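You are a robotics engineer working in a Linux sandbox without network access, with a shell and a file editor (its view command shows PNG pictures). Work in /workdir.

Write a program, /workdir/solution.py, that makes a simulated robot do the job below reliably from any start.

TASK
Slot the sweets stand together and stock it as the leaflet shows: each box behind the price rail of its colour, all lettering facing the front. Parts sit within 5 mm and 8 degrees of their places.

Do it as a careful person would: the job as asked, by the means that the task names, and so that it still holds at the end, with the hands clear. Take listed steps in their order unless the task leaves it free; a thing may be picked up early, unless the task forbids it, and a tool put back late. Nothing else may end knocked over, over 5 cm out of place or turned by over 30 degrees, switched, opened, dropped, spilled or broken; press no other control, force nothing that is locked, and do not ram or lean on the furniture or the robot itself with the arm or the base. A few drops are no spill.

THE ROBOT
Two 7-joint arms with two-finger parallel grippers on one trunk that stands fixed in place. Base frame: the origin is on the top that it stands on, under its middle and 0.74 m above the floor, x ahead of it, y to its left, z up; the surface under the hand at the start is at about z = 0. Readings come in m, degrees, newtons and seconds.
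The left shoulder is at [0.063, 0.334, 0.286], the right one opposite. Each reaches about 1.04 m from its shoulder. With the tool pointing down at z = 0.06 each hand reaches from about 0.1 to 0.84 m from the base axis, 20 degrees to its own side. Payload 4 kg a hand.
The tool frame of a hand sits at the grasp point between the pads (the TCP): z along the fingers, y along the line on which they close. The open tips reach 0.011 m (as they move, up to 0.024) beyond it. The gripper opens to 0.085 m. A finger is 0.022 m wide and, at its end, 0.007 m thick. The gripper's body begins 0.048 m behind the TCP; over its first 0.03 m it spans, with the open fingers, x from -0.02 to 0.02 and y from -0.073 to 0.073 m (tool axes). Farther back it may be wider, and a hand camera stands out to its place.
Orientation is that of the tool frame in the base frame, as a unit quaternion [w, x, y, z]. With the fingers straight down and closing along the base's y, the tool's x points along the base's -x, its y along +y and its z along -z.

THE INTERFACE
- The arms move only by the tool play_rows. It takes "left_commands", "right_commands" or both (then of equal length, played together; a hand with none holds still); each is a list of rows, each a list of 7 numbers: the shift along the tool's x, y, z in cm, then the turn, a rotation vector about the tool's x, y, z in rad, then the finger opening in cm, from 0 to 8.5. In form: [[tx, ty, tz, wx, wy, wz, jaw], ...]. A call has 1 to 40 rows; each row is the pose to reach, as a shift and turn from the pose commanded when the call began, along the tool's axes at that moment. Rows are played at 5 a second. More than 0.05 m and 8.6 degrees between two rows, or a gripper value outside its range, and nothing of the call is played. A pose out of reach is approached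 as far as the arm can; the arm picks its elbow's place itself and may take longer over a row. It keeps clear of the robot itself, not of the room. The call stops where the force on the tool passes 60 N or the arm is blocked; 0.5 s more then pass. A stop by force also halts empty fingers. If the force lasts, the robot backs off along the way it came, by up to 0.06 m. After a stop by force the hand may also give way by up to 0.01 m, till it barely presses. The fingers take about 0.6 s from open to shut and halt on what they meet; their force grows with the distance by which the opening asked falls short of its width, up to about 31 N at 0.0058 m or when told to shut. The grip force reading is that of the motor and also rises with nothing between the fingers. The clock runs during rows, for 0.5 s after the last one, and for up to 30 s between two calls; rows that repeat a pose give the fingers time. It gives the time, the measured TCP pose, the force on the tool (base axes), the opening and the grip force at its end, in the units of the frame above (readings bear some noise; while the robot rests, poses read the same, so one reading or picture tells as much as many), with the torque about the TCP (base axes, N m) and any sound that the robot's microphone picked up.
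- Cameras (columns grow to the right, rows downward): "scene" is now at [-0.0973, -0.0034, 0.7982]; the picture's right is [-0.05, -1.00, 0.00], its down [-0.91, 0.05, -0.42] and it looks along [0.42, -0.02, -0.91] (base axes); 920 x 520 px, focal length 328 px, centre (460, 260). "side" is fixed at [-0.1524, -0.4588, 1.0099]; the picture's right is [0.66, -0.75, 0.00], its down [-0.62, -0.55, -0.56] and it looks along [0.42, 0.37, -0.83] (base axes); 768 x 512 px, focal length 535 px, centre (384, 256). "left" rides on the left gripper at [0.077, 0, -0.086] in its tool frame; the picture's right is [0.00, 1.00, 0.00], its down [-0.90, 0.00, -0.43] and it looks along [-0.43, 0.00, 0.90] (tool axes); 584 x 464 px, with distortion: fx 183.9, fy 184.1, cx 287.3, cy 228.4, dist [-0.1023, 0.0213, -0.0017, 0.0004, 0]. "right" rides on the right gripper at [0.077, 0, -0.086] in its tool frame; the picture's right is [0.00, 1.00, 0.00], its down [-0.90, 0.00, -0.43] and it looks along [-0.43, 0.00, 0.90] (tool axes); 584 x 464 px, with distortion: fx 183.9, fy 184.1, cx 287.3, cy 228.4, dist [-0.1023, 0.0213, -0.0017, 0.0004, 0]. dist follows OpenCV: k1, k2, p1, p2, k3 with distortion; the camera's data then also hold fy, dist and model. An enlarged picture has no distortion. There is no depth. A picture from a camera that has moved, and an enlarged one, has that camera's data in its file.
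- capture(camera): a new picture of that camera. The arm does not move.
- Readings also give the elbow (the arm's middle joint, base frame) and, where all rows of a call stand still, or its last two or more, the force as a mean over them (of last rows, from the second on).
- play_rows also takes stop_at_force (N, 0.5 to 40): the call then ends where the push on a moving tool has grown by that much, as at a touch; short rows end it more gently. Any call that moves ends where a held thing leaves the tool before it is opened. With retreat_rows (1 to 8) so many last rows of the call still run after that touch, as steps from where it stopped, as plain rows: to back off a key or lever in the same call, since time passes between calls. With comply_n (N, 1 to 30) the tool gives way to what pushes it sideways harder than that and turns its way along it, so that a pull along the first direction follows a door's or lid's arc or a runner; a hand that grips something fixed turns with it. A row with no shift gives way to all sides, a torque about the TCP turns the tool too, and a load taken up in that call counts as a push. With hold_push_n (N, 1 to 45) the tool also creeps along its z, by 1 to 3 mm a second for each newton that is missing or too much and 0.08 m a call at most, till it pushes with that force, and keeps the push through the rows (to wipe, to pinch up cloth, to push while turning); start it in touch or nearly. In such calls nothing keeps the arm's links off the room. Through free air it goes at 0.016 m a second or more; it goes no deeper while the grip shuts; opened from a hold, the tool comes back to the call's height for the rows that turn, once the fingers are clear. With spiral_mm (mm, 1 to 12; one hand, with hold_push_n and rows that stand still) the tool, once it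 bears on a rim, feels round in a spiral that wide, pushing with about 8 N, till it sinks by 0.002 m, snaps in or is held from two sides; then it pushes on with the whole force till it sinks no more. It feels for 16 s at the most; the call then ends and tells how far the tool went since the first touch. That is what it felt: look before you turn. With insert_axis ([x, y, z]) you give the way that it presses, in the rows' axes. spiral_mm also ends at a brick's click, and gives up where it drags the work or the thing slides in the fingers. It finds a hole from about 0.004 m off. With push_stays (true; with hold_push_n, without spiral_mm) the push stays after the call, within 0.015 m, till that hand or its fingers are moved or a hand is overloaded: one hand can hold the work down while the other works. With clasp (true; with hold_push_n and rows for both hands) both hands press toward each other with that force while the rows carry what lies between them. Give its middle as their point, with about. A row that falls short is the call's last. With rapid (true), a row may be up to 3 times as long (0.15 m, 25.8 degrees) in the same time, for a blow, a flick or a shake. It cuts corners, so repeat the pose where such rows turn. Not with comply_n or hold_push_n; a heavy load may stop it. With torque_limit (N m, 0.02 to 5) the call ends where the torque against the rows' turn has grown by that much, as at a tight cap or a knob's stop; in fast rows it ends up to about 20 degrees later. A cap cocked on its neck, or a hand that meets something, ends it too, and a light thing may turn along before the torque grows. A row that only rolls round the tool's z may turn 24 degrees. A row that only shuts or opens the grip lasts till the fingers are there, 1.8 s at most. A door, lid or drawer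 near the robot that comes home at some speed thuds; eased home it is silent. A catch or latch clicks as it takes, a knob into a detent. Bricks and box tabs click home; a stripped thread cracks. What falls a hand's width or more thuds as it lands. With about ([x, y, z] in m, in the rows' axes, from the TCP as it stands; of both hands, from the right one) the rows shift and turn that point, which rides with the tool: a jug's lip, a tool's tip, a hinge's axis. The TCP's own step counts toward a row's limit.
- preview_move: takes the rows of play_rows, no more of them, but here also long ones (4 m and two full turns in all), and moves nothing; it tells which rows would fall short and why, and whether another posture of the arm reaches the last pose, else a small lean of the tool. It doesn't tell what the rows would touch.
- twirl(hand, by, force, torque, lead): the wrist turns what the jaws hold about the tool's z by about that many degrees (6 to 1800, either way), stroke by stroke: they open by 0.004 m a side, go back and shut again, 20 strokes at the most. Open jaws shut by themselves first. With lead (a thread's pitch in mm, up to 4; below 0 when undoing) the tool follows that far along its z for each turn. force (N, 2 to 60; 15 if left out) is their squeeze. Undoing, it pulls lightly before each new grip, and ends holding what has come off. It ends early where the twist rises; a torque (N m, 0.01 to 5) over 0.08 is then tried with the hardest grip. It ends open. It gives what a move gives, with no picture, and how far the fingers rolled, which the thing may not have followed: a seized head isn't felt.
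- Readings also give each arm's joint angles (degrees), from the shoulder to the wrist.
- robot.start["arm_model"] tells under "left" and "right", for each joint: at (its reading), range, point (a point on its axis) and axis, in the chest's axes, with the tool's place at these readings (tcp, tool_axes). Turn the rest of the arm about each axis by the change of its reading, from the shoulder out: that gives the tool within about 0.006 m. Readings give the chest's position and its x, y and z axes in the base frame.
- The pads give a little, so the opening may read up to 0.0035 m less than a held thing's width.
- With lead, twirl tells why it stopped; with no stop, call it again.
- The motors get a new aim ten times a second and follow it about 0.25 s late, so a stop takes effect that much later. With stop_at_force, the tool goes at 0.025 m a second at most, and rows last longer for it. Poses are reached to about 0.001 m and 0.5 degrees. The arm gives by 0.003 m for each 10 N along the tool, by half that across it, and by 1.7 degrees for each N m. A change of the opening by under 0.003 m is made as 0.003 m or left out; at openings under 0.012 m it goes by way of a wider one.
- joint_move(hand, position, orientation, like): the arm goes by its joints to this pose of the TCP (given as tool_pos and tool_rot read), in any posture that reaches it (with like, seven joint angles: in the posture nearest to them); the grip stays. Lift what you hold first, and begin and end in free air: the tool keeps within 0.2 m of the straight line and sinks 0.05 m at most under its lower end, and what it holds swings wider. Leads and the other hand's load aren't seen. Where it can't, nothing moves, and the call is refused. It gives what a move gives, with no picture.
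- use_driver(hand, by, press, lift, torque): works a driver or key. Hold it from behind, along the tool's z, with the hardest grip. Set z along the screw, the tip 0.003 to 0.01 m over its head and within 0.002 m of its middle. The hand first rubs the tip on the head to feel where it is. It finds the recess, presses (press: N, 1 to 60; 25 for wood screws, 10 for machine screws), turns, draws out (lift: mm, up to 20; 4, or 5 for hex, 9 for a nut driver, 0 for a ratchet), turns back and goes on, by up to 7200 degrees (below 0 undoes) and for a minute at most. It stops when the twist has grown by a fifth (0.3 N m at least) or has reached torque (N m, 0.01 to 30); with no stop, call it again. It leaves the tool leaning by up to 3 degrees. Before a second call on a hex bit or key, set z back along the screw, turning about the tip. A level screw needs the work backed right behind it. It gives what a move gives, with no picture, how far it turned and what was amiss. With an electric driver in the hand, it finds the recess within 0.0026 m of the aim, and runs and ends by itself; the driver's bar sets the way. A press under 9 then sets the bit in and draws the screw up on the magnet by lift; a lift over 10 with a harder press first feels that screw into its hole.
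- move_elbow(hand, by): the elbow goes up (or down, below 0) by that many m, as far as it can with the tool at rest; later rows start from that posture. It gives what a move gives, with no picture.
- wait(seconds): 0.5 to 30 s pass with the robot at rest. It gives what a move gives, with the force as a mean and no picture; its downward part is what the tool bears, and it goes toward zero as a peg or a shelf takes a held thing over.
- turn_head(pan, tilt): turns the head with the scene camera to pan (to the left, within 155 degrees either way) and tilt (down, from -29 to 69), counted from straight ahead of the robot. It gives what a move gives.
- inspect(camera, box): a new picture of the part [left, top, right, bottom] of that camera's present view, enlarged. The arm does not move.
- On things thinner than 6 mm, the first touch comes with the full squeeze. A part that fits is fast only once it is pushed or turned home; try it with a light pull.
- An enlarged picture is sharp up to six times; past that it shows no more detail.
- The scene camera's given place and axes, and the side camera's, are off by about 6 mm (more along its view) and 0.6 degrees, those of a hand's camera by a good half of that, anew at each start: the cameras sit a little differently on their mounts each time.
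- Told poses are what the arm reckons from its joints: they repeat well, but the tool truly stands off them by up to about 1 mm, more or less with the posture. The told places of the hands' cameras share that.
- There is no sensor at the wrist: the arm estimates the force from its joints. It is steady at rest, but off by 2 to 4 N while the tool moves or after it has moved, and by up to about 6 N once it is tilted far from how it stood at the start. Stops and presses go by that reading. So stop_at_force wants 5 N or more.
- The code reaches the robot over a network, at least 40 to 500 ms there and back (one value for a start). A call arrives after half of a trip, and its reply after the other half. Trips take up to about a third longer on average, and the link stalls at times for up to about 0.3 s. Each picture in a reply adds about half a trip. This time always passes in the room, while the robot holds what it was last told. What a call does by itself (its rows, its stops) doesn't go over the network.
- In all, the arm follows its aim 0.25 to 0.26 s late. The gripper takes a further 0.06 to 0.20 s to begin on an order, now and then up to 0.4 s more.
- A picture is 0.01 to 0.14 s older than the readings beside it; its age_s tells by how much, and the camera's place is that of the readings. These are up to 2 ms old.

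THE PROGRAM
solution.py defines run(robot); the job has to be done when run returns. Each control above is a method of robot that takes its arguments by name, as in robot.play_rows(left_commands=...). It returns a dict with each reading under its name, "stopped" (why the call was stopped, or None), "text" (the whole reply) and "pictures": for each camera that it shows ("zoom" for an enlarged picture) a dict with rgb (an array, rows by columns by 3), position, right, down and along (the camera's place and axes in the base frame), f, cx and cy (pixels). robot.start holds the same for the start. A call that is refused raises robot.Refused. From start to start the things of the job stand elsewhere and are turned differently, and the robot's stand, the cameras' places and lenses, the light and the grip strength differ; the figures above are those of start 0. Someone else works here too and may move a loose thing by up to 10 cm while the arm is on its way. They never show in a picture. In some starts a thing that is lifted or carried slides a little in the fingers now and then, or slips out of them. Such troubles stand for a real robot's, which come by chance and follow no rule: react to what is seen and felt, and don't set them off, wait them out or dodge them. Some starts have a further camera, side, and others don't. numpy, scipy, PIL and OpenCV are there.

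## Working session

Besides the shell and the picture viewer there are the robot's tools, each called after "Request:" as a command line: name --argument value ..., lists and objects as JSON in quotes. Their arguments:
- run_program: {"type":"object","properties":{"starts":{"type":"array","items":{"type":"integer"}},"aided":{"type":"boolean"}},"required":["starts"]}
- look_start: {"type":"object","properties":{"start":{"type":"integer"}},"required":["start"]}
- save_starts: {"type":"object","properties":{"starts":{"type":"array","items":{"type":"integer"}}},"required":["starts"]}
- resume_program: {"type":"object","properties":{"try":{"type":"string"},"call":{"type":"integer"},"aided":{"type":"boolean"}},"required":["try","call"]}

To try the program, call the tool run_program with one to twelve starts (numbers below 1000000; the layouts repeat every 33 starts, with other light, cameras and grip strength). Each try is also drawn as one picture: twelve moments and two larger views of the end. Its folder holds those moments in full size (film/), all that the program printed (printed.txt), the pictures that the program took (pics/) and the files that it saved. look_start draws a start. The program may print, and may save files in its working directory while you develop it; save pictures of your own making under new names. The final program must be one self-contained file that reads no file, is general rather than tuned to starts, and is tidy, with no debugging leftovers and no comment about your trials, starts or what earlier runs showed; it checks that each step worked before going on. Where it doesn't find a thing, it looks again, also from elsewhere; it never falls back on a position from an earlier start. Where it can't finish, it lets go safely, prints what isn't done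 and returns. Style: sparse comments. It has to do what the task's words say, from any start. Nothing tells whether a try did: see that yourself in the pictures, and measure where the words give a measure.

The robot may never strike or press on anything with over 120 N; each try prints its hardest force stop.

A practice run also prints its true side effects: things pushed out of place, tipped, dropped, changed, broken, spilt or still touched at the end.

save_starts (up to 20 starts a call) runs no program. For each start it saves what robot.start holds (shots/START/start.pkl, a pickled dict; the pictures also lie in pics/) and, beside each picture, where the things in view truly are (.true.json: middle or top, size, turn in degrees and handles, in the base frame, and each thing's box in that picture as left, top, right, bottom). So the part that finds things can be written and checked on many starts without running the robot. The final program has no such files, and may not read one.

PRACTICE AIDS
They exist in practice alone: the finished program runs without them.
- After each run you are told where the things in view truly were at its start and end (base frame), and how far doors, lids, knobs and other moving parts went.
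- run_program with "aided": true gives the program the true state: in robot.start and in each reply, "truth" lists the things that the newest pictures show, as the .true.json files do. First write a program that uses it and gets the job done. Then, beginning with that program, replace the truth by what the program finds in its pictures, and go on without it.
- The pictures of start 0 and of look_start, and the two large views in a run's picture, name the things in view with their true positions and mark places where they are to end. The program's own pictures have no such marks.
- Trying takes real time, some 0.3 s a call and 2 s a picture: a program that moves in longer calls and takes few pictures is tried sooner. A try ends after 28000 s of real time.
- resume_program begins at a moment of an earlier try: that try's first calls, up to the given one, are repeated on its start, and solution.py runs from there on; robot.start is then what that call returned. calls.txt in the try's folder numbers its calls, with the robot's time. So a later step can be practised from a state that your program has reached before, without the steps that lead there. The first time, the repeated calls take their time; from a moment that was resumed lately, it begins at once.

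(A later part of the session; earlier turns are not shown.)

```bash
cd /workdir && cat src/p2_vision.py
```

```text
# ---------------------------------------------------------------- vision

TONES = {
    'yellow': lambda r, g, b: (np.minimum(r, g) - 1.6 * b) / .6,
    'red': lambda r, g, b: (r - 1.2 * np.maximum(g, b) - 1.2 * abs(g - b)) / .7,
    'green': lambda r, g, b: (g - 1.07 * np.maximum(r, b)) / .3,
    'blue': lambda r, g, b: (b - 1.1 * np.maximum(r, g)) / .5,
    'tan': lambda r, g, b: np.minimum(r - 1.1 * b, np.minimum(5 * (b - .28 * r), 6 * (g - .58 * r))) / .45,
    'white': lambda r, g, b: np.log(np.minimum(np.minimum(r, g), b) + .15) / .55 + 3,
}
FAR = 3000.


def sample(image, uv):
    shape = uv.shape[:-1]
    uv = uv.reshape(-1, shape[-1], 2).astype(np.float32)
    out = cv2.remap(image, uv, None, cv2.INTER_LINEAR, borderMode=cv2.BORDER_REPLICATE)
    return out.reshape(shape + image.shape[2:])


def told_pose(picture):
    axes = np.array([picture['right'], picture['down'], picture['along']]).T
    return pose(1000 * np.array(picture['position']), Rotation.from_matrix(axes).as_matrix())


class Camera:
    def __init__(self, picture):
        self.lens = {k: v for k, v in picture.items() if k != 'rgb'}
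        self.size = picture['rgb'].shape[1::-1]
        self.offset = np.eye(4)
        rgb = picture['rgb'][::4, ::4].reshape(-1, 3).astype(float)
        rgb = rgb[(rgb.min(1) > 50) & (rgb.max(1) < 240)]
        self.gains = np.ones(3)
        for spread in (.3, .15):
            even = rgb * self.gains
            grey = rgb[np.ptp(even, axis=1) < spread * even.max(1)]
            if len(grey) > 100:
                self.gains = 1 / np.median(grey / grey.mean(1, keepdims=True), 0)

    def frame(self, local):
        """The box in the camera's own picture round points given in its frame."""
        lens = self.lens
        xy = np.clip(local[:, :2] / np.maximum(local[:, 2:], 20), -1.7, 1.7)
        k, r2 = lens.get('dist', (0, 0)), np.minimum((xy ** 2).sum(1, keepdims=True), 4)
        uv = xy * (1 + k[0] * r2 + k[1] * r2 ** 2) * lens['f'] + (lens['cx'], lens['cy'])
        size = np.array(self.size)
        lo = np.clip(uv.min(0) - 6, 0, size - 60)
        hi = np.clip(uv.max(0) + 6, lo + 58, size - 1)
        return [int(v) for v in (*lo, *hi)]


class View:
    """An undistorted picture, with the robot's body as it stood then."""

    def __init__(self, picture, camera, hands, arms):
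        self.told = told_pose(picture)
        self.T = self.told @ camera.offset
        self.f, self.middle = picture['f'], np.array([picture['cx'], picture['cy']])
        self.size = np.array(picture['rgb'].shape[1::-1])
        self.hands, self.arms = hands.grown(1.5), arms
        rgb = (picture['rgb'] * camera.gains).astype(np.float32)
        level = np.clip(np.percentile(rgb[::4, ::4].max(2), 60), 70, 130)
        self.rgb = cv2.GaussianBlur(rgb / np.float32(level), (0, 0), .8)
        self.cache, self.gradients = {}, {}

    @property
    def eye(self):
        return self.T[:3, 3]

    def local(self, P):
        return (P - self.eye) @ self.T[:3, :3]

    def project(self, P):
        c = self.local(P)
        return c[..., :2] / np.maximum(c[..., 2:], 1) * self.f + self.middle

    def contains(self, uv, border=3):
        return ((uv > border) & (uv < self.size - 1 - border)).all(-1)

    def scale(self, p):
        """Pixels to a mm at the point p."""
        return self.f / max(self.local(p)[2], 30)

    def shows(self, P, scenery):
        ok = self.contains(self.project(P)) & (self.local(P)[:, 2] > 30)
        near = P[ok] + .6 * unit(self.eye - P[ok])
        ok[ok] = ~(Solid.join([self.hands, scenery]).hides(self.eye, near) | spheres_hide(self.arms, self.eye, near))
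        return ok

    def tone(self, colour):
        if colour not in self.cache:
            self.cache[colour] = np.maximum(TONES[colour](*self.rgb.transpose(2, 0, 1)), 0)
        return self.cache[colour]

    def slopes(self, colour, blur):
        blur = 2 ** (round(2 * np.log2(np.clip(blur, .7, 8))) / 2)
        if (colour, blur) not in self.gradients:
            if len(self.gradients) > 5:
                del self.gradients[next(iter(self.gradients))]
            soft = cv2.GaussianBlur(self.tone(colour), (0, 0), blur)
            self.gradients[colour, blur] = np.dstack(np.gradient(soft)[::-1]) * np.float32(2.5 * np.hypot(blur, 1.2))
        return self.gradients[colour, blur]

    def depths(self, scenery=None):
        """How far off the robot or the given scenery is at each pixel; FAR where there is neither."""
        if 'rays' not in self.cache:
            u, v = np.meshgrid(*(np.arange(2.5, n, 6) for n in self.size))
            rays = np.c_[(np.c_[u.ravel(), v.ravel()] - self.middle) / self.f, np.ones(u.size)]
            ends = self.eye + FAR * rays @ self.T[:3, :3].T
            self.cache['rays'] = ends, u.shape, ~(self.hands.hides(self.eye, ends) | spheres_hide(self.arms, self.eye, ends))
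        ends, shape, clear = self.cache['rays']
        depths = np.float32(FAR * clear * (1 if scenery is None else scenery.entry(self.eye, ends))).reshape(shape)
        return cv2.resize(depths, tuple(map(int, self.size)), interpolation=cv2.INTER_NEAREST)

    def open_mask(self, scenery=None):
        return cv2.blur(np.float32(self.depths(scenery) >= FAR), (6, 6))

    def mask(self, colour, area, ignored):
        """How surely each pixel is of the colour; white is what is paler than the table in the area."""
        tone = self.tone(colour)
        if colour == 'white':
            table = self.from_above(tone, 0, area, 4.)[self.from_above(self.open_mask(ignored), 0, area, 4.) > .9]
            return np.clip(1.6 * (tone - np.percentile(table if len(table) else tone, 40)) - .3, 0, 1).astype(np.float32)
        size = int(7 * self.f / self.eye[2]) | 1
        return cv2.morphologyEx(np.clip(4 * tone - (2.2 if colour == 'tan' else .4), 0, 1), cv2.MORPH_CLOSE, np.ones((size, size)))

    def from_above(self, image, z, area, step):
        """The image laid on the level z; rows run along x and columns along y."""
        x, y = np.meshgrid(np.arange(area[0], area[1], step), np.arange(area[2], area[3], step), indexing='ij')
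        uv = self.project(np.dstack([x, y, np.full(x.shape, z)]))
        return sample(image, uv) * self.contains(uv, 0)


class Outline:
    """Points on the edges that a view should show of a part; normals point to the side with more of its colour."""

    def __init__(self, view, part, scenery):
        shape, R = part.shape, part.T[:3, :3]
        P, normals = apply(part.T, shape.points), shape.normals @ R.T
        facing = (normals * unit(view.eye - P)[:, None]).sum(2)
        printed = shape.widths[:, 1] == 0
        seen = (facing * np.maximum(shape.widths, .1) * view.scale(part.centre()) > 1.2)
        seen[printed, 1] = False
        up = normals[..., 2]
        crease = seen.all(1)
        wide = (facing * shape.widths).min(1) * view.scale(part.centre()) > 3
        owner = np.where(crease, up.argmax(1), seen.argmax(1))
        use = seen.any(1) & (~crease | (wide & (abs(up[:, 0] - up[:, 1]) > .5) & shape.creased))
        use[use] = view.shows(P[use], Solid.join([scenery, part.solid().grown(-.25)]))
        self.view, self.part, self.points = view, part, shape.points[use]
        self.index = shape.index[use]  #D
        P, inward = P[use], -normals[use, 1 - owner[use]]
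        uv = view.project(P)
        t = unit(view.project(P + shape.along[use] @ R.T) - uv)
        n = t[:, ::-1] * (1, -1)
        self.normals = n * np.sign(((view.project(P + inward) - uv) * n).sum(1))[:, None]
        self.crease = crease[use]
        self.weights = np.where(self.crease, .4, 1.)

    def world(self):
        return apply(self.part.T, self.points)

    def score(self, moves, blur):
        """How well the picture's edges agree after each of these moves of the part."""
        if not len(self.points):
            return np.zeros(len(moves))
        every = len(self.points) // 160 + 1
        P = self.world()[::every] @ moves[:, :3, :3].transpose(0, 2, 1) + moves[:, None, :3, 3]
        slopes = self.view.slopes(self.part.colour, blur * self.view.scale(self.part.centre()))
        rise = (sample(slopes, self.view.project(P)) * self.normals[::every]).sum(2)
        rise = np.where(self.crease[::every], np.maximum(rise, -.5 * rise), rise)
        return np.tanh(2.5 * rise) @ self.weights[::every] * every

    def match(self, reach):
        """The distance in pixels from each point to the nearest fitting edge, and how clear that edge is."""
        view = self.view
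        reach = max(1.5, reach * view.scale(self.part.centre()))
        steps = np.arange(-np.ceil(reach) - 2, np.ceil(reach) + 2.1, .5)
        line = view.project(self.world())[:, None] + self.normals[:, None] * steps[:, None]
        rgb, tone = sample(view.rgb, line), sample(view.tone(self.part.colour), line)
        change = norm(rgb[:, 3:-1] - rgb[:, 1:-3], axis=2)
        rise = np.tanh(5 * (tone[:, 4:] - tone[:, :-4]))[:, 1:-1]
        rise[self.crease] = np.maximum(rise, -.5 * rise)[self.crease]
        a, b, c = change[:, :-2], change[:, 1:-1], change[:, 2:]
        steps = steps[3:-3]
        clear = (b >= a) * (b > c) * np.maximum(rise, 0)
        i, k = np.arange(len(line)), (clear * np.sqrt(b) * np.exp(-(steps / reach) ** 2)).argmax(1)
        a, b, c = a[i, k], b[i, k], c[i, k]
        return steps[k] + .25 * np.clip((a - c) / np.minimum(a - 2 * b + c, -1e-6), -2, 2), clear[i, k]

    def support(self):
        """The weight of the points that lie on an edge, and of all of them."""
        if not len(self.points):
            return 0., 0.
        off, clear = self.match(1.)
        near = abs(off) < max(1., .8 * self.view.scale(self.part.centre()))
        return float(self.weights @ (near * np.clip(3 * clear - .3, 0, 1))), float(self.weights.sum())


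class Freedom:
    """A small unknown move, shared by parts or by views, with its likely size along and about the pivot's axes."""

    def __init__(self, members, sigma, pivot=None):
        self.members, self.sigma, self.v = members, np.array(sigma, float), np.zeros(6)
        self.pivots = [m.T if pivot is None else pivot for m in members]

    @classmethod
    def of(cls, part, sigma):
        return cls([part], sigma, part.T @ shift(*part.shape.centre))

    def moves(self, v, i=0):
        return self.pivots[i] @ twist(v) @ inv(self.pivots[i])

    def take(self, v):
        for i, member in enumerate(self.members):
            member.T = self.moves(v, i) @ member.T
        self.v += v


def search(outlines, freedom, spread, blurs=(2., 1.2, .7)):
    """Moves the freedom's parts to where their edges agree best within the spread."""
    spread = np.array(spread, float)
    best = np.zeros((1, 6))
    for i, blur in enumerate(blurs):
        if i == 0:
            v = RANDOM.uniform(-1, 1, (3000, 6)) * spread * RANDOM.choice([.4, 1, 1], (3000, 1))
        else:
            v = best[RANDOM.integers(len(best), size=900)] + RANDOM.normal(size=(900, 6)) * spread * .2 / i ** 1.5
        v = np.vstack([best, v])
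        score = sum(o.score(freedom.moves(v), blur) for o in outlines)
        score *= 1 - .03 * ((v / np.maximum(spread, 1e-3)) ** 2).sum(1)
        best = v[np.argsort(-score)[:10]]
    freedom.take(best[0])


def refine(outlines, freedoms, reaches=(2., 1.2, .8)):
    """Robust least squares of the freedoms on the edges found."""
    outlines = [o for o in outlines if len(o.points)]
    prior = 1 / np.maximum(np.concatenate([f.sigma for f in freedoms]), 1e-3) ** 2
    for reach in reaches if outlines else ():
        rows, offs, clears, sigmas, scales = [], [], [], [], []
        for o in outlines:
            view, P = o.view, o.world()
            c = view.local(P)
            pull = np.c_[o.normals, -(o.normals * c[:, :2]).sum(1) / c[:, 2]] * view.f / c[:, 2:] @ view.T[:3, :3].T
            J = np.zeros((len(P), len(freedoms), 6))
            for k, freedom in enumerate(freedoms):
                for member, F in zip(freedom.members, freedom.pivots):
                    if member is o.part or member is view:
                        row = np.c_[pull @ F[:3, :3], np.radians(np.cross(P - F[:3, 3], pull)) @ F[:3, :3]]
                        J[:, k] += -row if member is view else row
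            off, clear = o.match(reach)
            rows.append(J.reshape(len(P), -1))
            offs.append(off)
            clears.append(clear * o.weights)
            sigmas.append(np.hypot(.5, .25 * view.f / c[:, 2]))
            scales.append(np.maximum(.5, .4 * reach * view.f / c[:, 2]))
        J, off, clear, sigma, scale = map(np.concatenate, (rows, offs, clears, sigmas, scales))
        sofar, step = np.concatenate([f.v for f in freedoms]), np.zeros(len(prior))
        for _ in range(6):
            w = clear / sigma ** 2 / (1 + ((off - J @ step) / scale) ** 2) ** 1.5
            step = np.linalg.solve(J.T * w @ J + np.diag(prior), J.T @ (w * off) - prior * sofar)
        for freedom, v in zip(freedoms, step.reshape(-1, 6)):
            freedom.take(v)


def agreement(outlines):
    """The share of the outline that lies on edges, and the amount."""
    on, whole = np.sum([o.support() for o in outlines], 0)
    return on / max(whole, 1), on


def locate(part, view, scenery, spread, sigma=None):
    """Fits a part that is within the spread of where it is thought to be."""
    freedom = Freedom.of(part, spread if sigma is None else sigma)
    search([Outline(view, part, scenery)], freedom, spread)
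    for reaches in ((2., 1.4), (1., .8)):
        refine([Outline(view, part, scenery)], [freedom], reaches)
    return agreement([Outline(view, part, scenery)])


def oblong(length, width, yaw, step):
    n = int(np.hypot(length, width) / 2 / step) + 2
    x, y = np.mgrid[-n:n + 1, -n:n + 1] * step
    c, s = np.cos(np.radians(yaw)), np.sin(np.radians(yaw))
    return abs(c * x + s * y) - width / 2, abs(c * y - s * x) - length / 2


# Levels at which the colour must show, then the footprint along y and x, and the foot's height.
FOOTPRINTS = {'base': ((22,), 240, 224, 0), 'shelf': ((18,), 220, 56, 8), 'header': ((66,), 230, 5, 6),
              'rail': ((34,), 170, 5, 10), 'box': ((6, 28, 50), 26, 26, 0)}


def guesses(view, kind, colour, area, ignored, count):
    """Rough poses at which the view shows the part's footprint in its colour."""
    levels, length, width, foot = FOOTPRINTS[kind]
    step = 4. if kind == 'base' else 3.
    seen = view.from_above(view.open_mask(ignored), levels[-1], area, step) > .9
    if not seen.any():
        return []
    mask = view.mask(colour, area, ignored)
    cover = np.float32(np.min([view.from_above(mask, z, area, step) for z in levels], 0) * seen)
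    yaws = (0,) if kind == 'box' else np.arange(-45, 45, 3.) if kind == 'base' else np.arange(-90, 90, 4.)
    best, best_yaw = np.full(cover.shape, -9., np.float32), np.zeros(cover.shape)
    for yaw in yaws:
        across, along = oblong(length, width, yaw, step)
        out = np.maximum(across, along)
        inside = np.clip(.5 - out / step, 0, 1)
        ring = (along > 3) & (along < 30) & (across < 0) if width < 10 else (out > 3) & (out < 12)
        kernel = inside / inside.sum() - (0 if kind == 'box' else .8) * ring / ring.sum()
        if width < 10:
            behind = (across > 4) & (across < 10) & (along < 0)
            kernel -= .5 * behind / behind.sum()
        score = cv2.filter2D(cover, -1, np.float32(kernel), borderType=cv2.BORDER_CONSTANT)
        best_yaw[score > best] = yaw
        best = np.maximum(best, score)
    found = []
    x, y = np.mgrid[:best.shape[0], :best.shape[1]] * step + np.array(area[::2])[:, None, None]
    while len(found) < count and best.max() > .25:
        i = np.unravel_index(best.argmax(), best.shape)
        T = flat(x[i], y[i], foot, best_yaw[i])
        found.append(T)
        u, v = (x - x[i]) * T[0, 0] + (y - y[i]) * T[1, 0], (y - y[i]) * T[0, 0] - (x - x[i]) * T[1, 0]
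        best[(abs(u) < max(25, .9 * width)) & (abs(v) < max(25, .6 * length))] = -9
    return found


def settle(kind, colour, T, view, scenery):
    """Fits a part to a rough pose; gives the part, the share of its outline that is found, and the amount."""
    if kind == 'box':
        starts, spread = [T @ turn(Z, a) for a in range(0, 180, 12)], (12, 12, 0, 0, 0, 7)
    elif kind in ('shelf', 'base'):
        starts, spread = [T @ turn(Z, a) for a in range(0, 360, 180 if kind == 'shelf' else 90)], (9, 14, 0, 0, 0, 4)
    else:
        starts, spread = [T], (9, 14, 0, 0, 0, 4)
    parts = [Part(kind, colour, start) for start in starts]
    if kind == 'box':
        moves = RANDOM.uniform(-1, 1, (250, 6)) * spread

        def promise(part):
            outline = Outline(view, part, scenery)
            return outline.score(Freedom.of(part, spread).moves(moves), 2.).max() / (outline.weights.sum() + 10)
        parts = sorted(parts, key=promise)[-3:]
    results = []
    for part in parts:
        result = locate(part, view, scenery, spread, np.add(spread, (0, 0, 1, .15, .15, 0)))
        if kind == 'shelf':
            result = locate(part, view, scenery, (4, 4, 6, 5, 14, 1.5))
        if kind == 'base':
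            result = locate(part, view, scenery, (9, 9, 14, .4, .4, 1), (9, 9, 14, 1.5, 1.5, 2))
        results.append((part, *result))
    return max(results, key=lambda r: r[1] * r[2])


def detect(view, kind, colour, area, scenery, ignored, count):
    return [settle(kind, colour, T, view, scenery) for T in guesses(view, kind, colour, area, ignored, count)]


# ---------------------------------------------------------------- vision of parts that lie anyhow

def grid(ys, zs):
    return np.array(list(itertools.product(ys, zs)), float)


def circle(z, radius):
    a = np.linspace(0, 2 * np.pi, 20, endpoint=False)
    return np.c_[radius * np.cos(a), z + radius * np.sin(a)]


# Spots (y, z) of the front that bear white ink, and spots that are bare.
LETTERING = {'box': (circle(19, 7.8), np.vstack([circle(19, 2.5), grid((-14, 14), np.arange(12, 27, 2))])),
             'rail': (grid(np.arange(-38, 39, 1.5), (18, 20)), grid(np.arange(-38, 39, 3), (6, 8))),
             'header': (grid(np.arange(-70, 71, 3), (39, 45)), grid(np.arange(-70, 71, 6), (17, 23)))}


def legibility(view, part, scenery):
    """Above zero where the view shows the lettering as the part's pose has it, below where it should but doesn't."""
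    score = 0.
    for T in [part.T, part.T @ turn(Z, 180)][:(part.kind in LETTERING) + (part.kind == 'box')]:
        facing = T[:3, 0] @ unit(part.centre() - view.eye)
        spots = [apply(T, np.c_[np.full(len(s), -part.shape.size[0] / 2), s]) for s in LETTERING[part.kind]]
        shown = [view.shows(P, scenery) for P in spots]
        share = min(s.mean() for s in shown)
        if facing > .2 and share > .3:
            ink, bare = (sample(view.rgb, view.project(P[s])) for P, s in zip(spots, shown))
            contrast = (ink.min(1).mean() - bare.min(1).mean()) / max(ink.max(1).mean(), .1)
            score += facing * share * (contrast - .06)
    return score


def orient(part, views, scenery, likely):
    """Settles which way round the part is, by its edges and its lettering; tells whether that has changed."""
    options = [Part(part.kind, part.colour, part.T @ flip) for flip in part.shape.flips]
    on, whole = np.sum([[Outline(view, p, scenery).support() for p in options] for view in views], 0).T
    merit = (2 * on - whole) / max(whole.max(), 30) * (part.kind not in ('box', 'rail'))
    merit += [sum(legibility(view, p, scenery) for view in views) + .02 * (p.T * likely)[:3, :3].sum() for p in options]
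    note('    orient', part, merit)  #D
    part.T = options[merit.argmax()].T
    return merit.argmax() > 0


class Traces:
    """Where a view shows a colour that no known part accounts for."""

    def __init__(self, view, colours, area, scenery, alike):
        self.view, self.blurred = view, {}
        self.depths = cv2.erode(view.depths(scenery), np.ones((5, 5)))
        known = view.depths(alike.grown(2))
        known = (known < FAR) & (known <= view.depths(scenery.grown(-2)))
        mask = np.max([view.mask(colour, area, scenery) for colour in colours], 0)
        self.signs = np.float32((2.5 * mask - 1.5) * ~(cv2.dilate(np.uint8(known), np.ones((5, 5))).astype(bool) & (mask > .3)))

    def at(self, P, blur):
        """For each point: 1 where it may be of the part, less than 0 where it can't, 0 where it isn't shown."""
        if blur not in self.blurred:
            self.blurred = {blur: cv2.GaussianBlur(self.signs, (0, 0), blur * self.view.f / self.view.eye[2])}
        uv, depth = self.view.project(P), self.view.local(P)[..., 2]
        return sample(self.blurred[blur], uv) * (self.view.contains(uv) & (depth > 30) & (depth < sample(self.depths, uv) + 3))


def lumps(traces, area, count):
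    """The largest clouds of points at which the views agree that there is something."""
    P = np.stack(np.meshgrid(np.arange(*area[:2], 6.), np.arange(*area[2:], 6.), np.arange(2, 230, 6.), indexing='ij'), -1)
    votes = np.array([[t.at(layer, 1.5) for layer in P] for t in traces])
    labels, n = ndimage.label(np.where(votes > 0, votes, 2 * votes).sum(0) > 1.3, np.ones((3, 3, 3)))
    sizes = np.bincount(labels.ravel(), minlength=n + 1)[1:]
    return [P[labels == i + 1] for i in np.argsort(-sizes)[:count] if sizes[i] >= 12]


def coverings(traces, shape, lump):
    """A few poses at which the shape covers most of the traces and least of anything else."""
    points, normals = shape.solid.skin(140)
    points, corners = points - shape.centre, shape.solid.corners() - shape.centre

    def score(T, blur):
        R = T[:, :3, :3].transpose(0, 2, 1)
        P, N = points @ R + T[:, None, :3, 3], normals @ R
        cover = sum((t.at(P, blur) * np.maximum(N @ unit(t.view.eye - lump.mean(0)), 0)).mean(1) for t in traces)
        return cover + .02 * np.minimum((corners @ R)[..., 2].min(1) + T[:, 2, 3] + 1, 0)

    n = 4000
    square = Rotation.create_group('O')[RANDOM.integers(24, size=n)]
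    spin = Rotation.from_rotvec(RANDOM.normal(size=(n, 3)) * RANDOM.choice((0, .5), (n, 1)) * (1, 1, 0)) \
        * Rotation.from_rotvec(np.outer(RANDOM.uniform(0, np.pi, n), Z))
    T = twist(np.c_[lump[RANDOM.integers(len(lump), size=(n, 3))].mean(1), np.degrees((spin * square).as_rotvec())])
    for blur, kept, rounds in ((6., 80, 4), (3., 40, 5), (1.5, 16, 5), (.7, 8, 4)):
        T = T[np.argsort(-score(T, blur))[:kept]]
        for _ in range(rounds):
            steps = RANDOM.normal(size=(kept, 24, 6)) * blur * shape.per_mm * RANDOM.choice((0, .6, 2), (kept, 24, 6))
            steps[:, 0] = 0
            trials = T[:, None] @ twist(steps.reshape(-1, 6)).reshape(kept, -1, 4, 4)
            T = trials[np.arange(kept), score(trials.reshape(-1, 4, 4), blur).reshape(kept, -1).argmax(1)]
    return T[np.argsort(-score(T, .7))[:4]] @ pose(-shape.centre)


def lay_flat(part, scenery):
    """The part's pose if it rests squarely on the table or on the scenery, or None where it plainly doesn't."""
    R, centre = part.T[:3, :3], part.centre()
    i = abs(R[2]).argmax()
    T = pose(centre) @ twist(np.r_[0, 0, 0, np.degrees(np.cross(R[:, i] * np.sign(R[2, i]), Z))]) @ pose(-centre) @ part.T
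    for level in np.unique(np.round(np.r_[0, scenery.corners()[:, 2].reshape(-1, 8).max(1)], 1)):
        resting = shift(z=level - part.shape.solid.at(T).corners()[:, 2].min()) @ T
        solid = part.shape.solid.at(resting)
        if norm(solid.corners() - part.solid().corners(), axis=1).max() < 3.5 and (level == 0 or solid.gap(scenery) < .5):
            return resting
    return None


def pick_out(kind, colour, views, traces, lump, scenery, likely):
    """Fits a part, however it lies, to a lump; gives the part, the share of its outline that is found, and the amount."""
    def outlines():
        return [Outline(view, part, scenery) for view in views]

    results = []
    for T in coverings(traces, SHAPES[kind], lump):
        part = Part(kind, colour, T)
        for spread in (4, 2):
            orient(part, views, scenery, likely)
            freedom = Freedom.of(part, spread * part.shape.per_mm)
            search(outlines(), freedom, freedom.sigma)
            refine(outlines(), [freedom])
        results.append((part, *agreement(outlines())))
    part, share, amount = max(results, key=lambda r: (r[1] - .4) * r[2])
    resting = lay_flat(part, scenery)
    if resting is not None:
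        part.T = resting
        refine(outlines(), [Freedom([part], (2, 2, 0, 0, 0, 2), pose(part.centre()))])
    orient(part, views, scenery, likely)
    return part, share, amount
```

```bash
cd /workdir && cat src/p3_robot.py src/p4_plan.py
```

```text
# ---------------------------------------------------------------- the robot

class Setback(Exception):
    """A step went wrong, and may be tried anew."""


class Refusal(Setback):
    """The robot did not take an order."""


class Dropped(Setback):
    def __init__(self, arm, part):
        super().__init__(f'the {part} slipped out of the {arm.name} hand')
        self.arm, self.part = arm, part


class Arm:
    def __init__(self, start, name):
        self.name, self.kin = name, Kinematics(start, name)
        self.read(start)
        self.aim, self.jaw = self.T, min(85., self.width)
        self.held = self.grip = self.grasp = self.held_width = None

    def read(self, reply):
        w, x, y, z = reply[f'{self.name}_tool_rot']
        self.T = pose(1000 * np.array(reply[f'{self.name}_tool_pos']), Rotation.from_quat((x, y, z, w)).as_matrix())
        self.q = np.array(reply[f'{self.name}_joint angles'])
        self.width = 1000 * reply[f'{self.name}_grip_width']
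        self.force = np.array(reply[f'{self.name}_ft_force'])

    def hand(self):
        return hand_solid(self.width).at(self.T)

    def rest(self, lean=25):
        """A posture that keeps the arm up and out of the way."""
        return np.array([0, -lean, 0, 45 + lean, 0, 105, 90 * np.sign(self.q[6] or 1)])


class Body:
    def __init__(self, robot):
        self.robot = robot
        start = robot.start
        self.arms = [Arm(start, name) for name in HANDS]
        self.cameras = {name: Camera(start['pictures'][name]) for name in ('scene', *HANDS)}
        self.head = told_pose(start['pictures']['scene'])
        self.mounts = {a.name: inv(a.T) @ told_pose(start['pictures'][a.name]) for a in self.arms}

    def other(self, arm):
        return self.arms[arm is self.arms[0]]

    def call(self, name, **arguments):
        try:
            reply = getattr(self.robot, name)(**arguments)
        except self.robot.Refused as refusal:
            raise Refusal(f'{name} was refused: {refusal}')
        if 'left_tool_pos' in reply:
            for arm in self.arms:
                arm.read(reply)
                if arm.held:
                    arm.held.T = arm.T @ arm.grip
        return reply

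    def rows(self, arm, poses, jaw):
        steps = [untwist(inv(arm.aim) @ T) for T in poses]
        return {f'{arm.name}_commands': [[*map(float, v[:3] / 10), *map(float, np.radians(v[3:])), float(jaw) / 10]
                                         for v in steps]}

    def line(self, A, B, step):
        v = untwist(inv(A) @ B)
        tilt = norm(v[3:5])
        n = int(np.ceil(max(1, norm(v[:3]) / step, norm(v[3:]) / (20 if tilt < .01 and norm(v[:3]) < .01 else 8))))
        return list(A @ twist(np.outer(np.arange(1, n + 1) / n, v)))

    def play(self, arm, poses, jaw=None, **options):
        """Moves through the poses; tells whether it got to the last."""
        jaw = arm.jaw if jaw is None else jaw
        for i in range(0, len(poses), 40):
            batch, before = poses[i:i + 40], arm.aim
            reply = self.call('play_rows', **self.rows(arm, batch, jaw), **options)
            arm.aim, arm.jaw = batch[-1], jaw
            short = reply['stopped'] or apart(arm.T, arm.aim)[0] > 8
            if short:
                path = [T for A, B in zip([before] + batch, batch) for T in self.line(A, B, .3)]
                arm.aim = min(path, key=lambda T: sum(apart(T, arm.T)))
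            off, turned = apart(arm.T, arm.aim)
            if (off > 1.8 or turned > 1) and norm(arm.force) < 8:
                note('    resync', untwist(inv(arm.aim) @ arm.T))  #D
                arm.aim = arm.T
            self.check_hold(arm, reply)
            if short:
                return False
        return True

    def check_hold(self, arm, reply):
        if arm.held and arm.width < arm.held_width - 1.8:
            part, arm.held = arm.held, None
            raise Dropped(arm, part)

    def move(self, arm, T, step=40., **options):
        return self.play(arm, self.line(arm.aim, T, step), **options)

    def reaches(self, arm, T):
        reply = self.call('preview_move', **self.rows(arm, self.line(arm.aim, T, 30), arm.jaw))
        return not reply.get(f'{arm.name} hand would fall short')

    def set_jaw(self, arm, jaw):
        self.play(arm, [arm.aim], jaw=jaw)

    def swing(self, arm, q):
        T = arm.kin.forward(q)[0][0]
        x, y, z, w = Rotation.from_matrix(T[:3, :3]).as_quat()
        reply = self.call('joint_move', hand=arm.name, position=[float(v) / 1000 for v in T[:3, 3]],
                          orientation=[float(v) for v in (w, x, y, z)], like=[float(v) for v in q])
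        arrived = not reply['stopped'] and apart(arm.T, T)[0] < 8
        arm.aim = T if arrived else arm.T
        self.check_hold(arm, reply)
        if not arrived:
            raise Setback(f'the {arm.name} arm was stopped on its way')

    def face_table(self):
        self.call('turn_head', pan=0, tilt=66)
        self.head = told_pose(self.call('capture', camera='scene')['pictures']['scene'])

    def blockers(self):
        return (Solid.join([MAST_PLATE] + [arm.hand() for arm in self.arms]),
                np.vstack([MAST[:-4]] + [arm.kin.spheres(arm.q)[0] for arm in self.arms]))

    def camera_pose(self, name):
        return self.head if name == 'scene' else self.arms[HANDS.index(name)].T @ self.mounts[name]

    def look(self, name, P):
        """An enlarged picture of the points P."""
        camera = self.cameras[name]
        box = camera.frame(apply(inv(self.camera_pose(name) @ camera.offset), P))
        picture = self.call('inspect', camera=name, box=box)['pictures']['zoom']
        if name in HANDS:
            arm = self.arms[HANDS.index(name)]
            arm.T = pose(arm.T[:3, 3], (told_pose(picture) @ inv(self.mounts[name]))[:3, :3])
            if arm.held:
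                arm.held.T = arm.T @ arm.grip
        return View(picture, camera, *self.blockers())
# ---------------------------------------------------------------- planning

HOVER = 60.
TILTS = ((0, 0.), (15, 2.), (-15, 2.), (30, 5.), (-30, 5.), (45, 10.), (-45, 10.))


def along_y(offsets, heights):
    return [((0, y, z), abs(y) / 12 + 2 * i) for y in offsets for i, z in enumerate(heights)]


# For each kind: the closing axis, the width there, openings to come with, the one to leave with, fingertip spots.
HOLDS = {
    'side': [(Y, 8, (24,), 22, [((34, 0, 78), 0), ((29, 0, 76), 1), ((40, 0, 80), 1), ((-12, 0, 46), 8)], 0)],
    'shelf': [(X, 56, (70, 64), 66, along_y((0, 18, -18, 36, -36, 54, -54, 70, -70), (2.5, 6.)), 0)],
    'header': [(X, 5, (22,), 18, along_y((0, 30, -30, 60, -60), (38,)), 0)],
    'rail': [(X, 4, (20, 14), 13, along_y((0, 20, -20, 40, -40, 60, -60, 72, -72), (12,)), 0)],
    'box': [(Y, 40, (54, 47), 48, along_y((0,), (34, 42)), 0), (X, 30, (44, 37), 37, along_y((0,), (36, 44)), 6)],
}


class Grasp:
    """A pose of the tool in a part's frame."""

    def __init__(self, G, width, openings, release, cost):
        self.G, self.width, self.openings, self.release, self.cost = G, width, openings, release, cost


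def grasps(kind):
    out = []
    for axis, width, openings, release, spots, extra in HOLDS[kind]:
        for (spot, price), (tilt, toll), sign in itertools.product(spots, TILTS, (1, -1)):
            R = np.array([np.cross(sign * axis, -Z), sign * axis, -Z]).T
            lift = 9 * np.sin(np.radians(abs(tilt))) if kind in ('shelf', 'rail') else 0
            G = shift(*spot) @ shift(z=lift) @ turn(axis, tilt) @ pose(R=R) @ shift(z=-tip_reach(width))
            out.append(Grasp(G, width, openings, release, extra + price + toll))
    return sorted(out, key=lambda g: g.cost)


GRASPS = {kind: grasps(kind) for kind in HOLDS}


class Room:
    """What an arm has to keep clear of."""

    def __init__(self, solid, spheres, clutter, right_limit):
        self.solid, self.spheres, self.clutter, self.right_limit = solid, spheres, clutter, right_limit

    def hand_gap(self, hand, enough=8.):
        gap = min(hand.gap(self.solid, enough), hand.gap_to_spheres(self.spheres) - 8, hand.corners()[:, 2].min() + 3)
        near = self.clutter[norm(self.clutter[:, :2] - hand.c[:, :2].mean(0), axis=1) < 150]
        return min(gap, hand.distance(near).min(initial=np.inf))

    def arm_gaps(self, arm, q):
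        S = arm.kin.spheres(q)
        moving, outer = S[:, 10:].reshape(-1, 4), S[:, 22:].reshape(-1, 4)
        return np.r_[(self.solid.distance(moving[:, :3]) - moving[:, 3]).min(1), sphere_gaps(moving, self.spheres),
                     sphere_gaps(outer, S[0, :9]), (moving[:, 1:3] - moving[:, 3:]).min(0) - (self.right_limit, 0)]


def own_gap(arm, q, hand):
    return hand.gap_to_spheres(arm.kin.spheres(q)[0, :9])


def stances(arm, room, T, up, width):
    """Postures that hover over the tool pose T and can come straight down to it, with their costs."""
    if not 245 < norm(apply(T, (0, 0, -309)) - arm.kin.points[1]) < 728:
        return []
    high = arm.kin.postures(pose(HOVER * up) @ T)
    if not len(high) or own_gap(arm, high[0], hand_solid(width).at([T, pose(HOVER * up) @ T])) < 14:
        return []
    low, ok = arm.kin.solve(T, high)
    margin = np.minimum(arm.kin.margin(high), arm.kin.margin(low))
    out = []
    for a, b, spare in zip(high[ok], low[ok], margin[ok]):
        gap = room.arm_gaps(arm, [a, b]).min() if spare > 4 else 0
        if gap > 12:
            out.append((max(0, 22 - spare) / 2 + abs(a[2]) / 25 + max(0, 45 - gap) / 6 + max(0, 18 - abs(b[5])) / 3, a))
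    return out


def travel(a, b):
    return abs(a - b).max() / 50


class Plan:
    def __init__(self, cost, part, arm, grasp, opening, pick, goal, lean, place):
        self.part, self.final, self.rest = part, True, None
        self.cost, self.arm, self.grasp, self.opening, self.pick = cost, arm, grasp, opening, pick
        self.goal, self.lean, self.place = goal, lean, place


def crowding(gap):
    return 1.5 * max(0, 6 - gap)


def pick_gap(room, part, grasp, opening):
    T = part.T @ grasp.G
    up = upward(part)
    way = [pose(h * up) @ T for h in (0, 25, HOVER)]
    hand = hand_solid(opening).at(way)
    if hand.gap(part.solid(), 3.) < 2.9:
        return 0
    return room.hand_gap(Solid.join([hand, hand_solid(grasp.width).at(T)]))


def place_gap(room, T, grasp):
    way = [shift(z=h) @ T for h in (0, 25, HOVER)]
    return room.hand_gap(Solid.join([hand_solid(grasp.release).at(way), hand_solid(grasp.width).at(T)]))


def upward(part):
    R = part.T[:3, :3]
    i = abs(R[2]).argmax()
    return R[:, i] * np.sign(R[2, i])


def best_place(arm, room, goals, grasp, G, q):
    """The cheapest of the goals for a part that is held so, as cost, goal, lean and posture."""
    options = []
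    for goal, leans in goals:
        for lean in leans:
            T = goal @ turn(Y, -lean) @ G
            gap = place_gap(room, T, grasp)
            if gap > 2.5:
                blind = 6 * (T[0, 0] > .3)
                options += [(crowding(gap) + blind + cost + min(travel(a, b) + c for c, a in q), goal, lean, b)
                            for cost, b in stances(arm, room, T, Z, grasp.release)]
                break
    return min(options, key=lambda o: o[0], default=None)


def best_plan(part, goals, rooms, tolls, banned=()):
    """The cheapest way for one of the arms to take the part to one of the goals."""
    best, found = None, 0
    for grasp in GRASPS[part.kind]:
        if best and (grasp.cost + 2 > best.cost or found > 8):
            break
        for arm, room in rooms.items():
            T = part.T @ grasp.G
            if (arm, grasp) in banned or not 245 < norm(apply(T, (0, 0, -309)) - arm.kin.points[1]) < 728:
                continue
            gap, opening = max((min(pick_gap(room, part, grasp, w), 6) - 1.5 * i, w)
                               for i, w in enumerate(grasp.openings))
            if gap < (2. if opening == grasp.openings[0] else .5):
                continue
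            picks = [(c + travel(arm.q, q) / 2, q) for c, q in stances(arm, room, T, upward(part), opening)]
            place = best_place(arm, room, goals, grasp, grasp.G, picks) if picks else None
            if place:
                found += 1
                cost = grasp.cost + crowding(gap) + place[0] + tolls[arm]
                if not best or cost < best.cost:
                    pick = min(picks, key=lambda p: p[0] + travel(p[1], place[3]))[1]
                    best = Plan(cost, part, arm, grasp, opening, pick, *place[1:])
    return best


def sweep_gaps(arm, room, q):
    """The least gap to each obstacle over the postures."""
    T = arm.kin.forward(q)[0]
    load = [hand_solid(max(arm.width, arm.jaw))] + ([arm.held.shape.solid.at(arm.grip)] if arm.held else [])
    hand = Solid.join(load).at(T)
    return np.r_[hand.gaps(room.solid, 30.), hand.distance(room.spheres[:, :3]).min(0) - room.spheres[:, 3] - 5,
                 hand.corners()[:, 1:].min(0) - (room.right_limit, 12), own_gap(arm, q[0], hand), room.arm_gaps(arm, q)]


def free_swing(arm, room, a, b, least=8.):
    """Whether the swing keeps well off each obstacle, or at any rate as far as its ends do."""
    q = np.linspace(a, b, int(abs(a - b).max() / 2.5) + 2)
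    ends = sweep_gaps(arm, room, q[[0, -1]])
    return ends.min() >= least and (sweep_gaps(arm, room, q) >= np.minimum(22, ends - 2)).all()


def legs(arm, a, b):
    """The swing from a to b, cut so that the tool keeps near a straight line on each leg."""
    P = arm.kin.forward(np.linspace(a, b, 13))[0][:, :3, 3]
    stray = norm(P - np.linspace(P[0], P[-1], 13), axis=1).max()
    if stray < 140 and P[:, 2].min() > min(P[0, 2], P[-1, 2]) - 30:
        return [b]
    return legs(arm, a, (a + b) / 2) + legs(arm, (a + b) / 2, b)


def glide(arm, room, postures):
    """Rows that follow the swing as far as the arm is fit for them, and whether they will do in place of it."""
    stops = [arm.q, *postures]
    q = np.vstack([np.linspace(a, b, int(abs(a - b).max() * 2) + 2) for a, b in zip(stops, stops[1:])])
    T = arm.kin.forward(q)[0]
    turns = Rotation.from_matrix(T[:-1, :3, :3].transpose(0, 2, 1) @ T[1:, :3, :3]).magnitude()
    done = np.cumsum(np.r_[0, np.maximum(norm(np.diff(T[:, :3, 3], axis=0), axis=1) / 40, np.degrees(turns) / 7.2)])
    n = int(np.ceil(done[-1]))
    picks = np.searchsorted(done, done[-1] * (np.arange(n) + .5) / n).tolist() + [len(q) - 1]
    way = [arm.q]
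    for i in picks:
        nearest, ok = arm.kin.solve(T[i], way[-1])
        if not ok[0] or arm.kin.margin(nearest)[0] < 4 or room.arm_gaps(arm, nearest).min() < 8:
            return list(T[picks[:len(way) - 1]]), False
        way.append(nearest[0])
    way = np.array(way)
    return list(T[picks]), (abs(way[-1] - q[-1]).max() < 22 and arm.kin.margin(way).min() > 12
                            and abs(np.diff(way, axis=0)).max() < 16 and room.arm_gaps(arm, way).min() > 35)


def route(arm, room, goal):
    """How far to rise first, the postures to swing through, and how far to sink at the end."""
    def raised(q):
        out, T = [(0, q)], arm.kin.forward(q)[0][0]
        for h in (50, 100, 160, 230, 300):
            higher, ok = arm.kin.solve(shift(z=h) @ T, out[-1][1])
            pair = np.linspace(out[-1][1], higher[0], 4)
            if not ok[0] or arm.kin.margin(higher)[0] < 5 or \
                    (sweep_gaps(arm, room, pair) < np.minimum(8, sweep_gaps(arm, room, pair[:1]) - 1.5)).any():
                break
            out.append((h, higher[0]))
        return out

    if free_swing(arm, room, arm.q, goal):
        return 0, legs(arm, arm.q, goal), 0
    pairs = sorted(itertools.product(raised(arm.q), raised(goal)), key=lambda p: p[0][0] + p[1][0])
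    for least in (8., -np.inf):
        for (rise, a), (sink, b) in pairs:
            if free_swing(arm, room, a, b, least):
                return rise, legs(arm, a, b), sink
    for attempt in range(300):
        (rise, a), (sink, b) = pairs[-1 - RANDOM.integers(min(len(pairs), 8))]
        mix = RANDOM.uniform(size=7)
        via = (a * mix + b * (1 - mix) + RANDOM.uniform(size=7) * (0, -30, 0, -25, 0, 25, 0)
               + RANDOM.normal(size=7) * attempt / 12)
        if arm.kin.margin(via)[0] > 5 and sweep_gaps(arm, room, via[None]).min() > 25 \
                and free_swing(arm, room, a, via, -np.inf) and free_swing(arm, room, via, b, -np.inf):
            return rise, legs(arm, a, via) + legs(arm, via, b), sink
    raise Setback(f'no free way for the {arm.name} arm')
```

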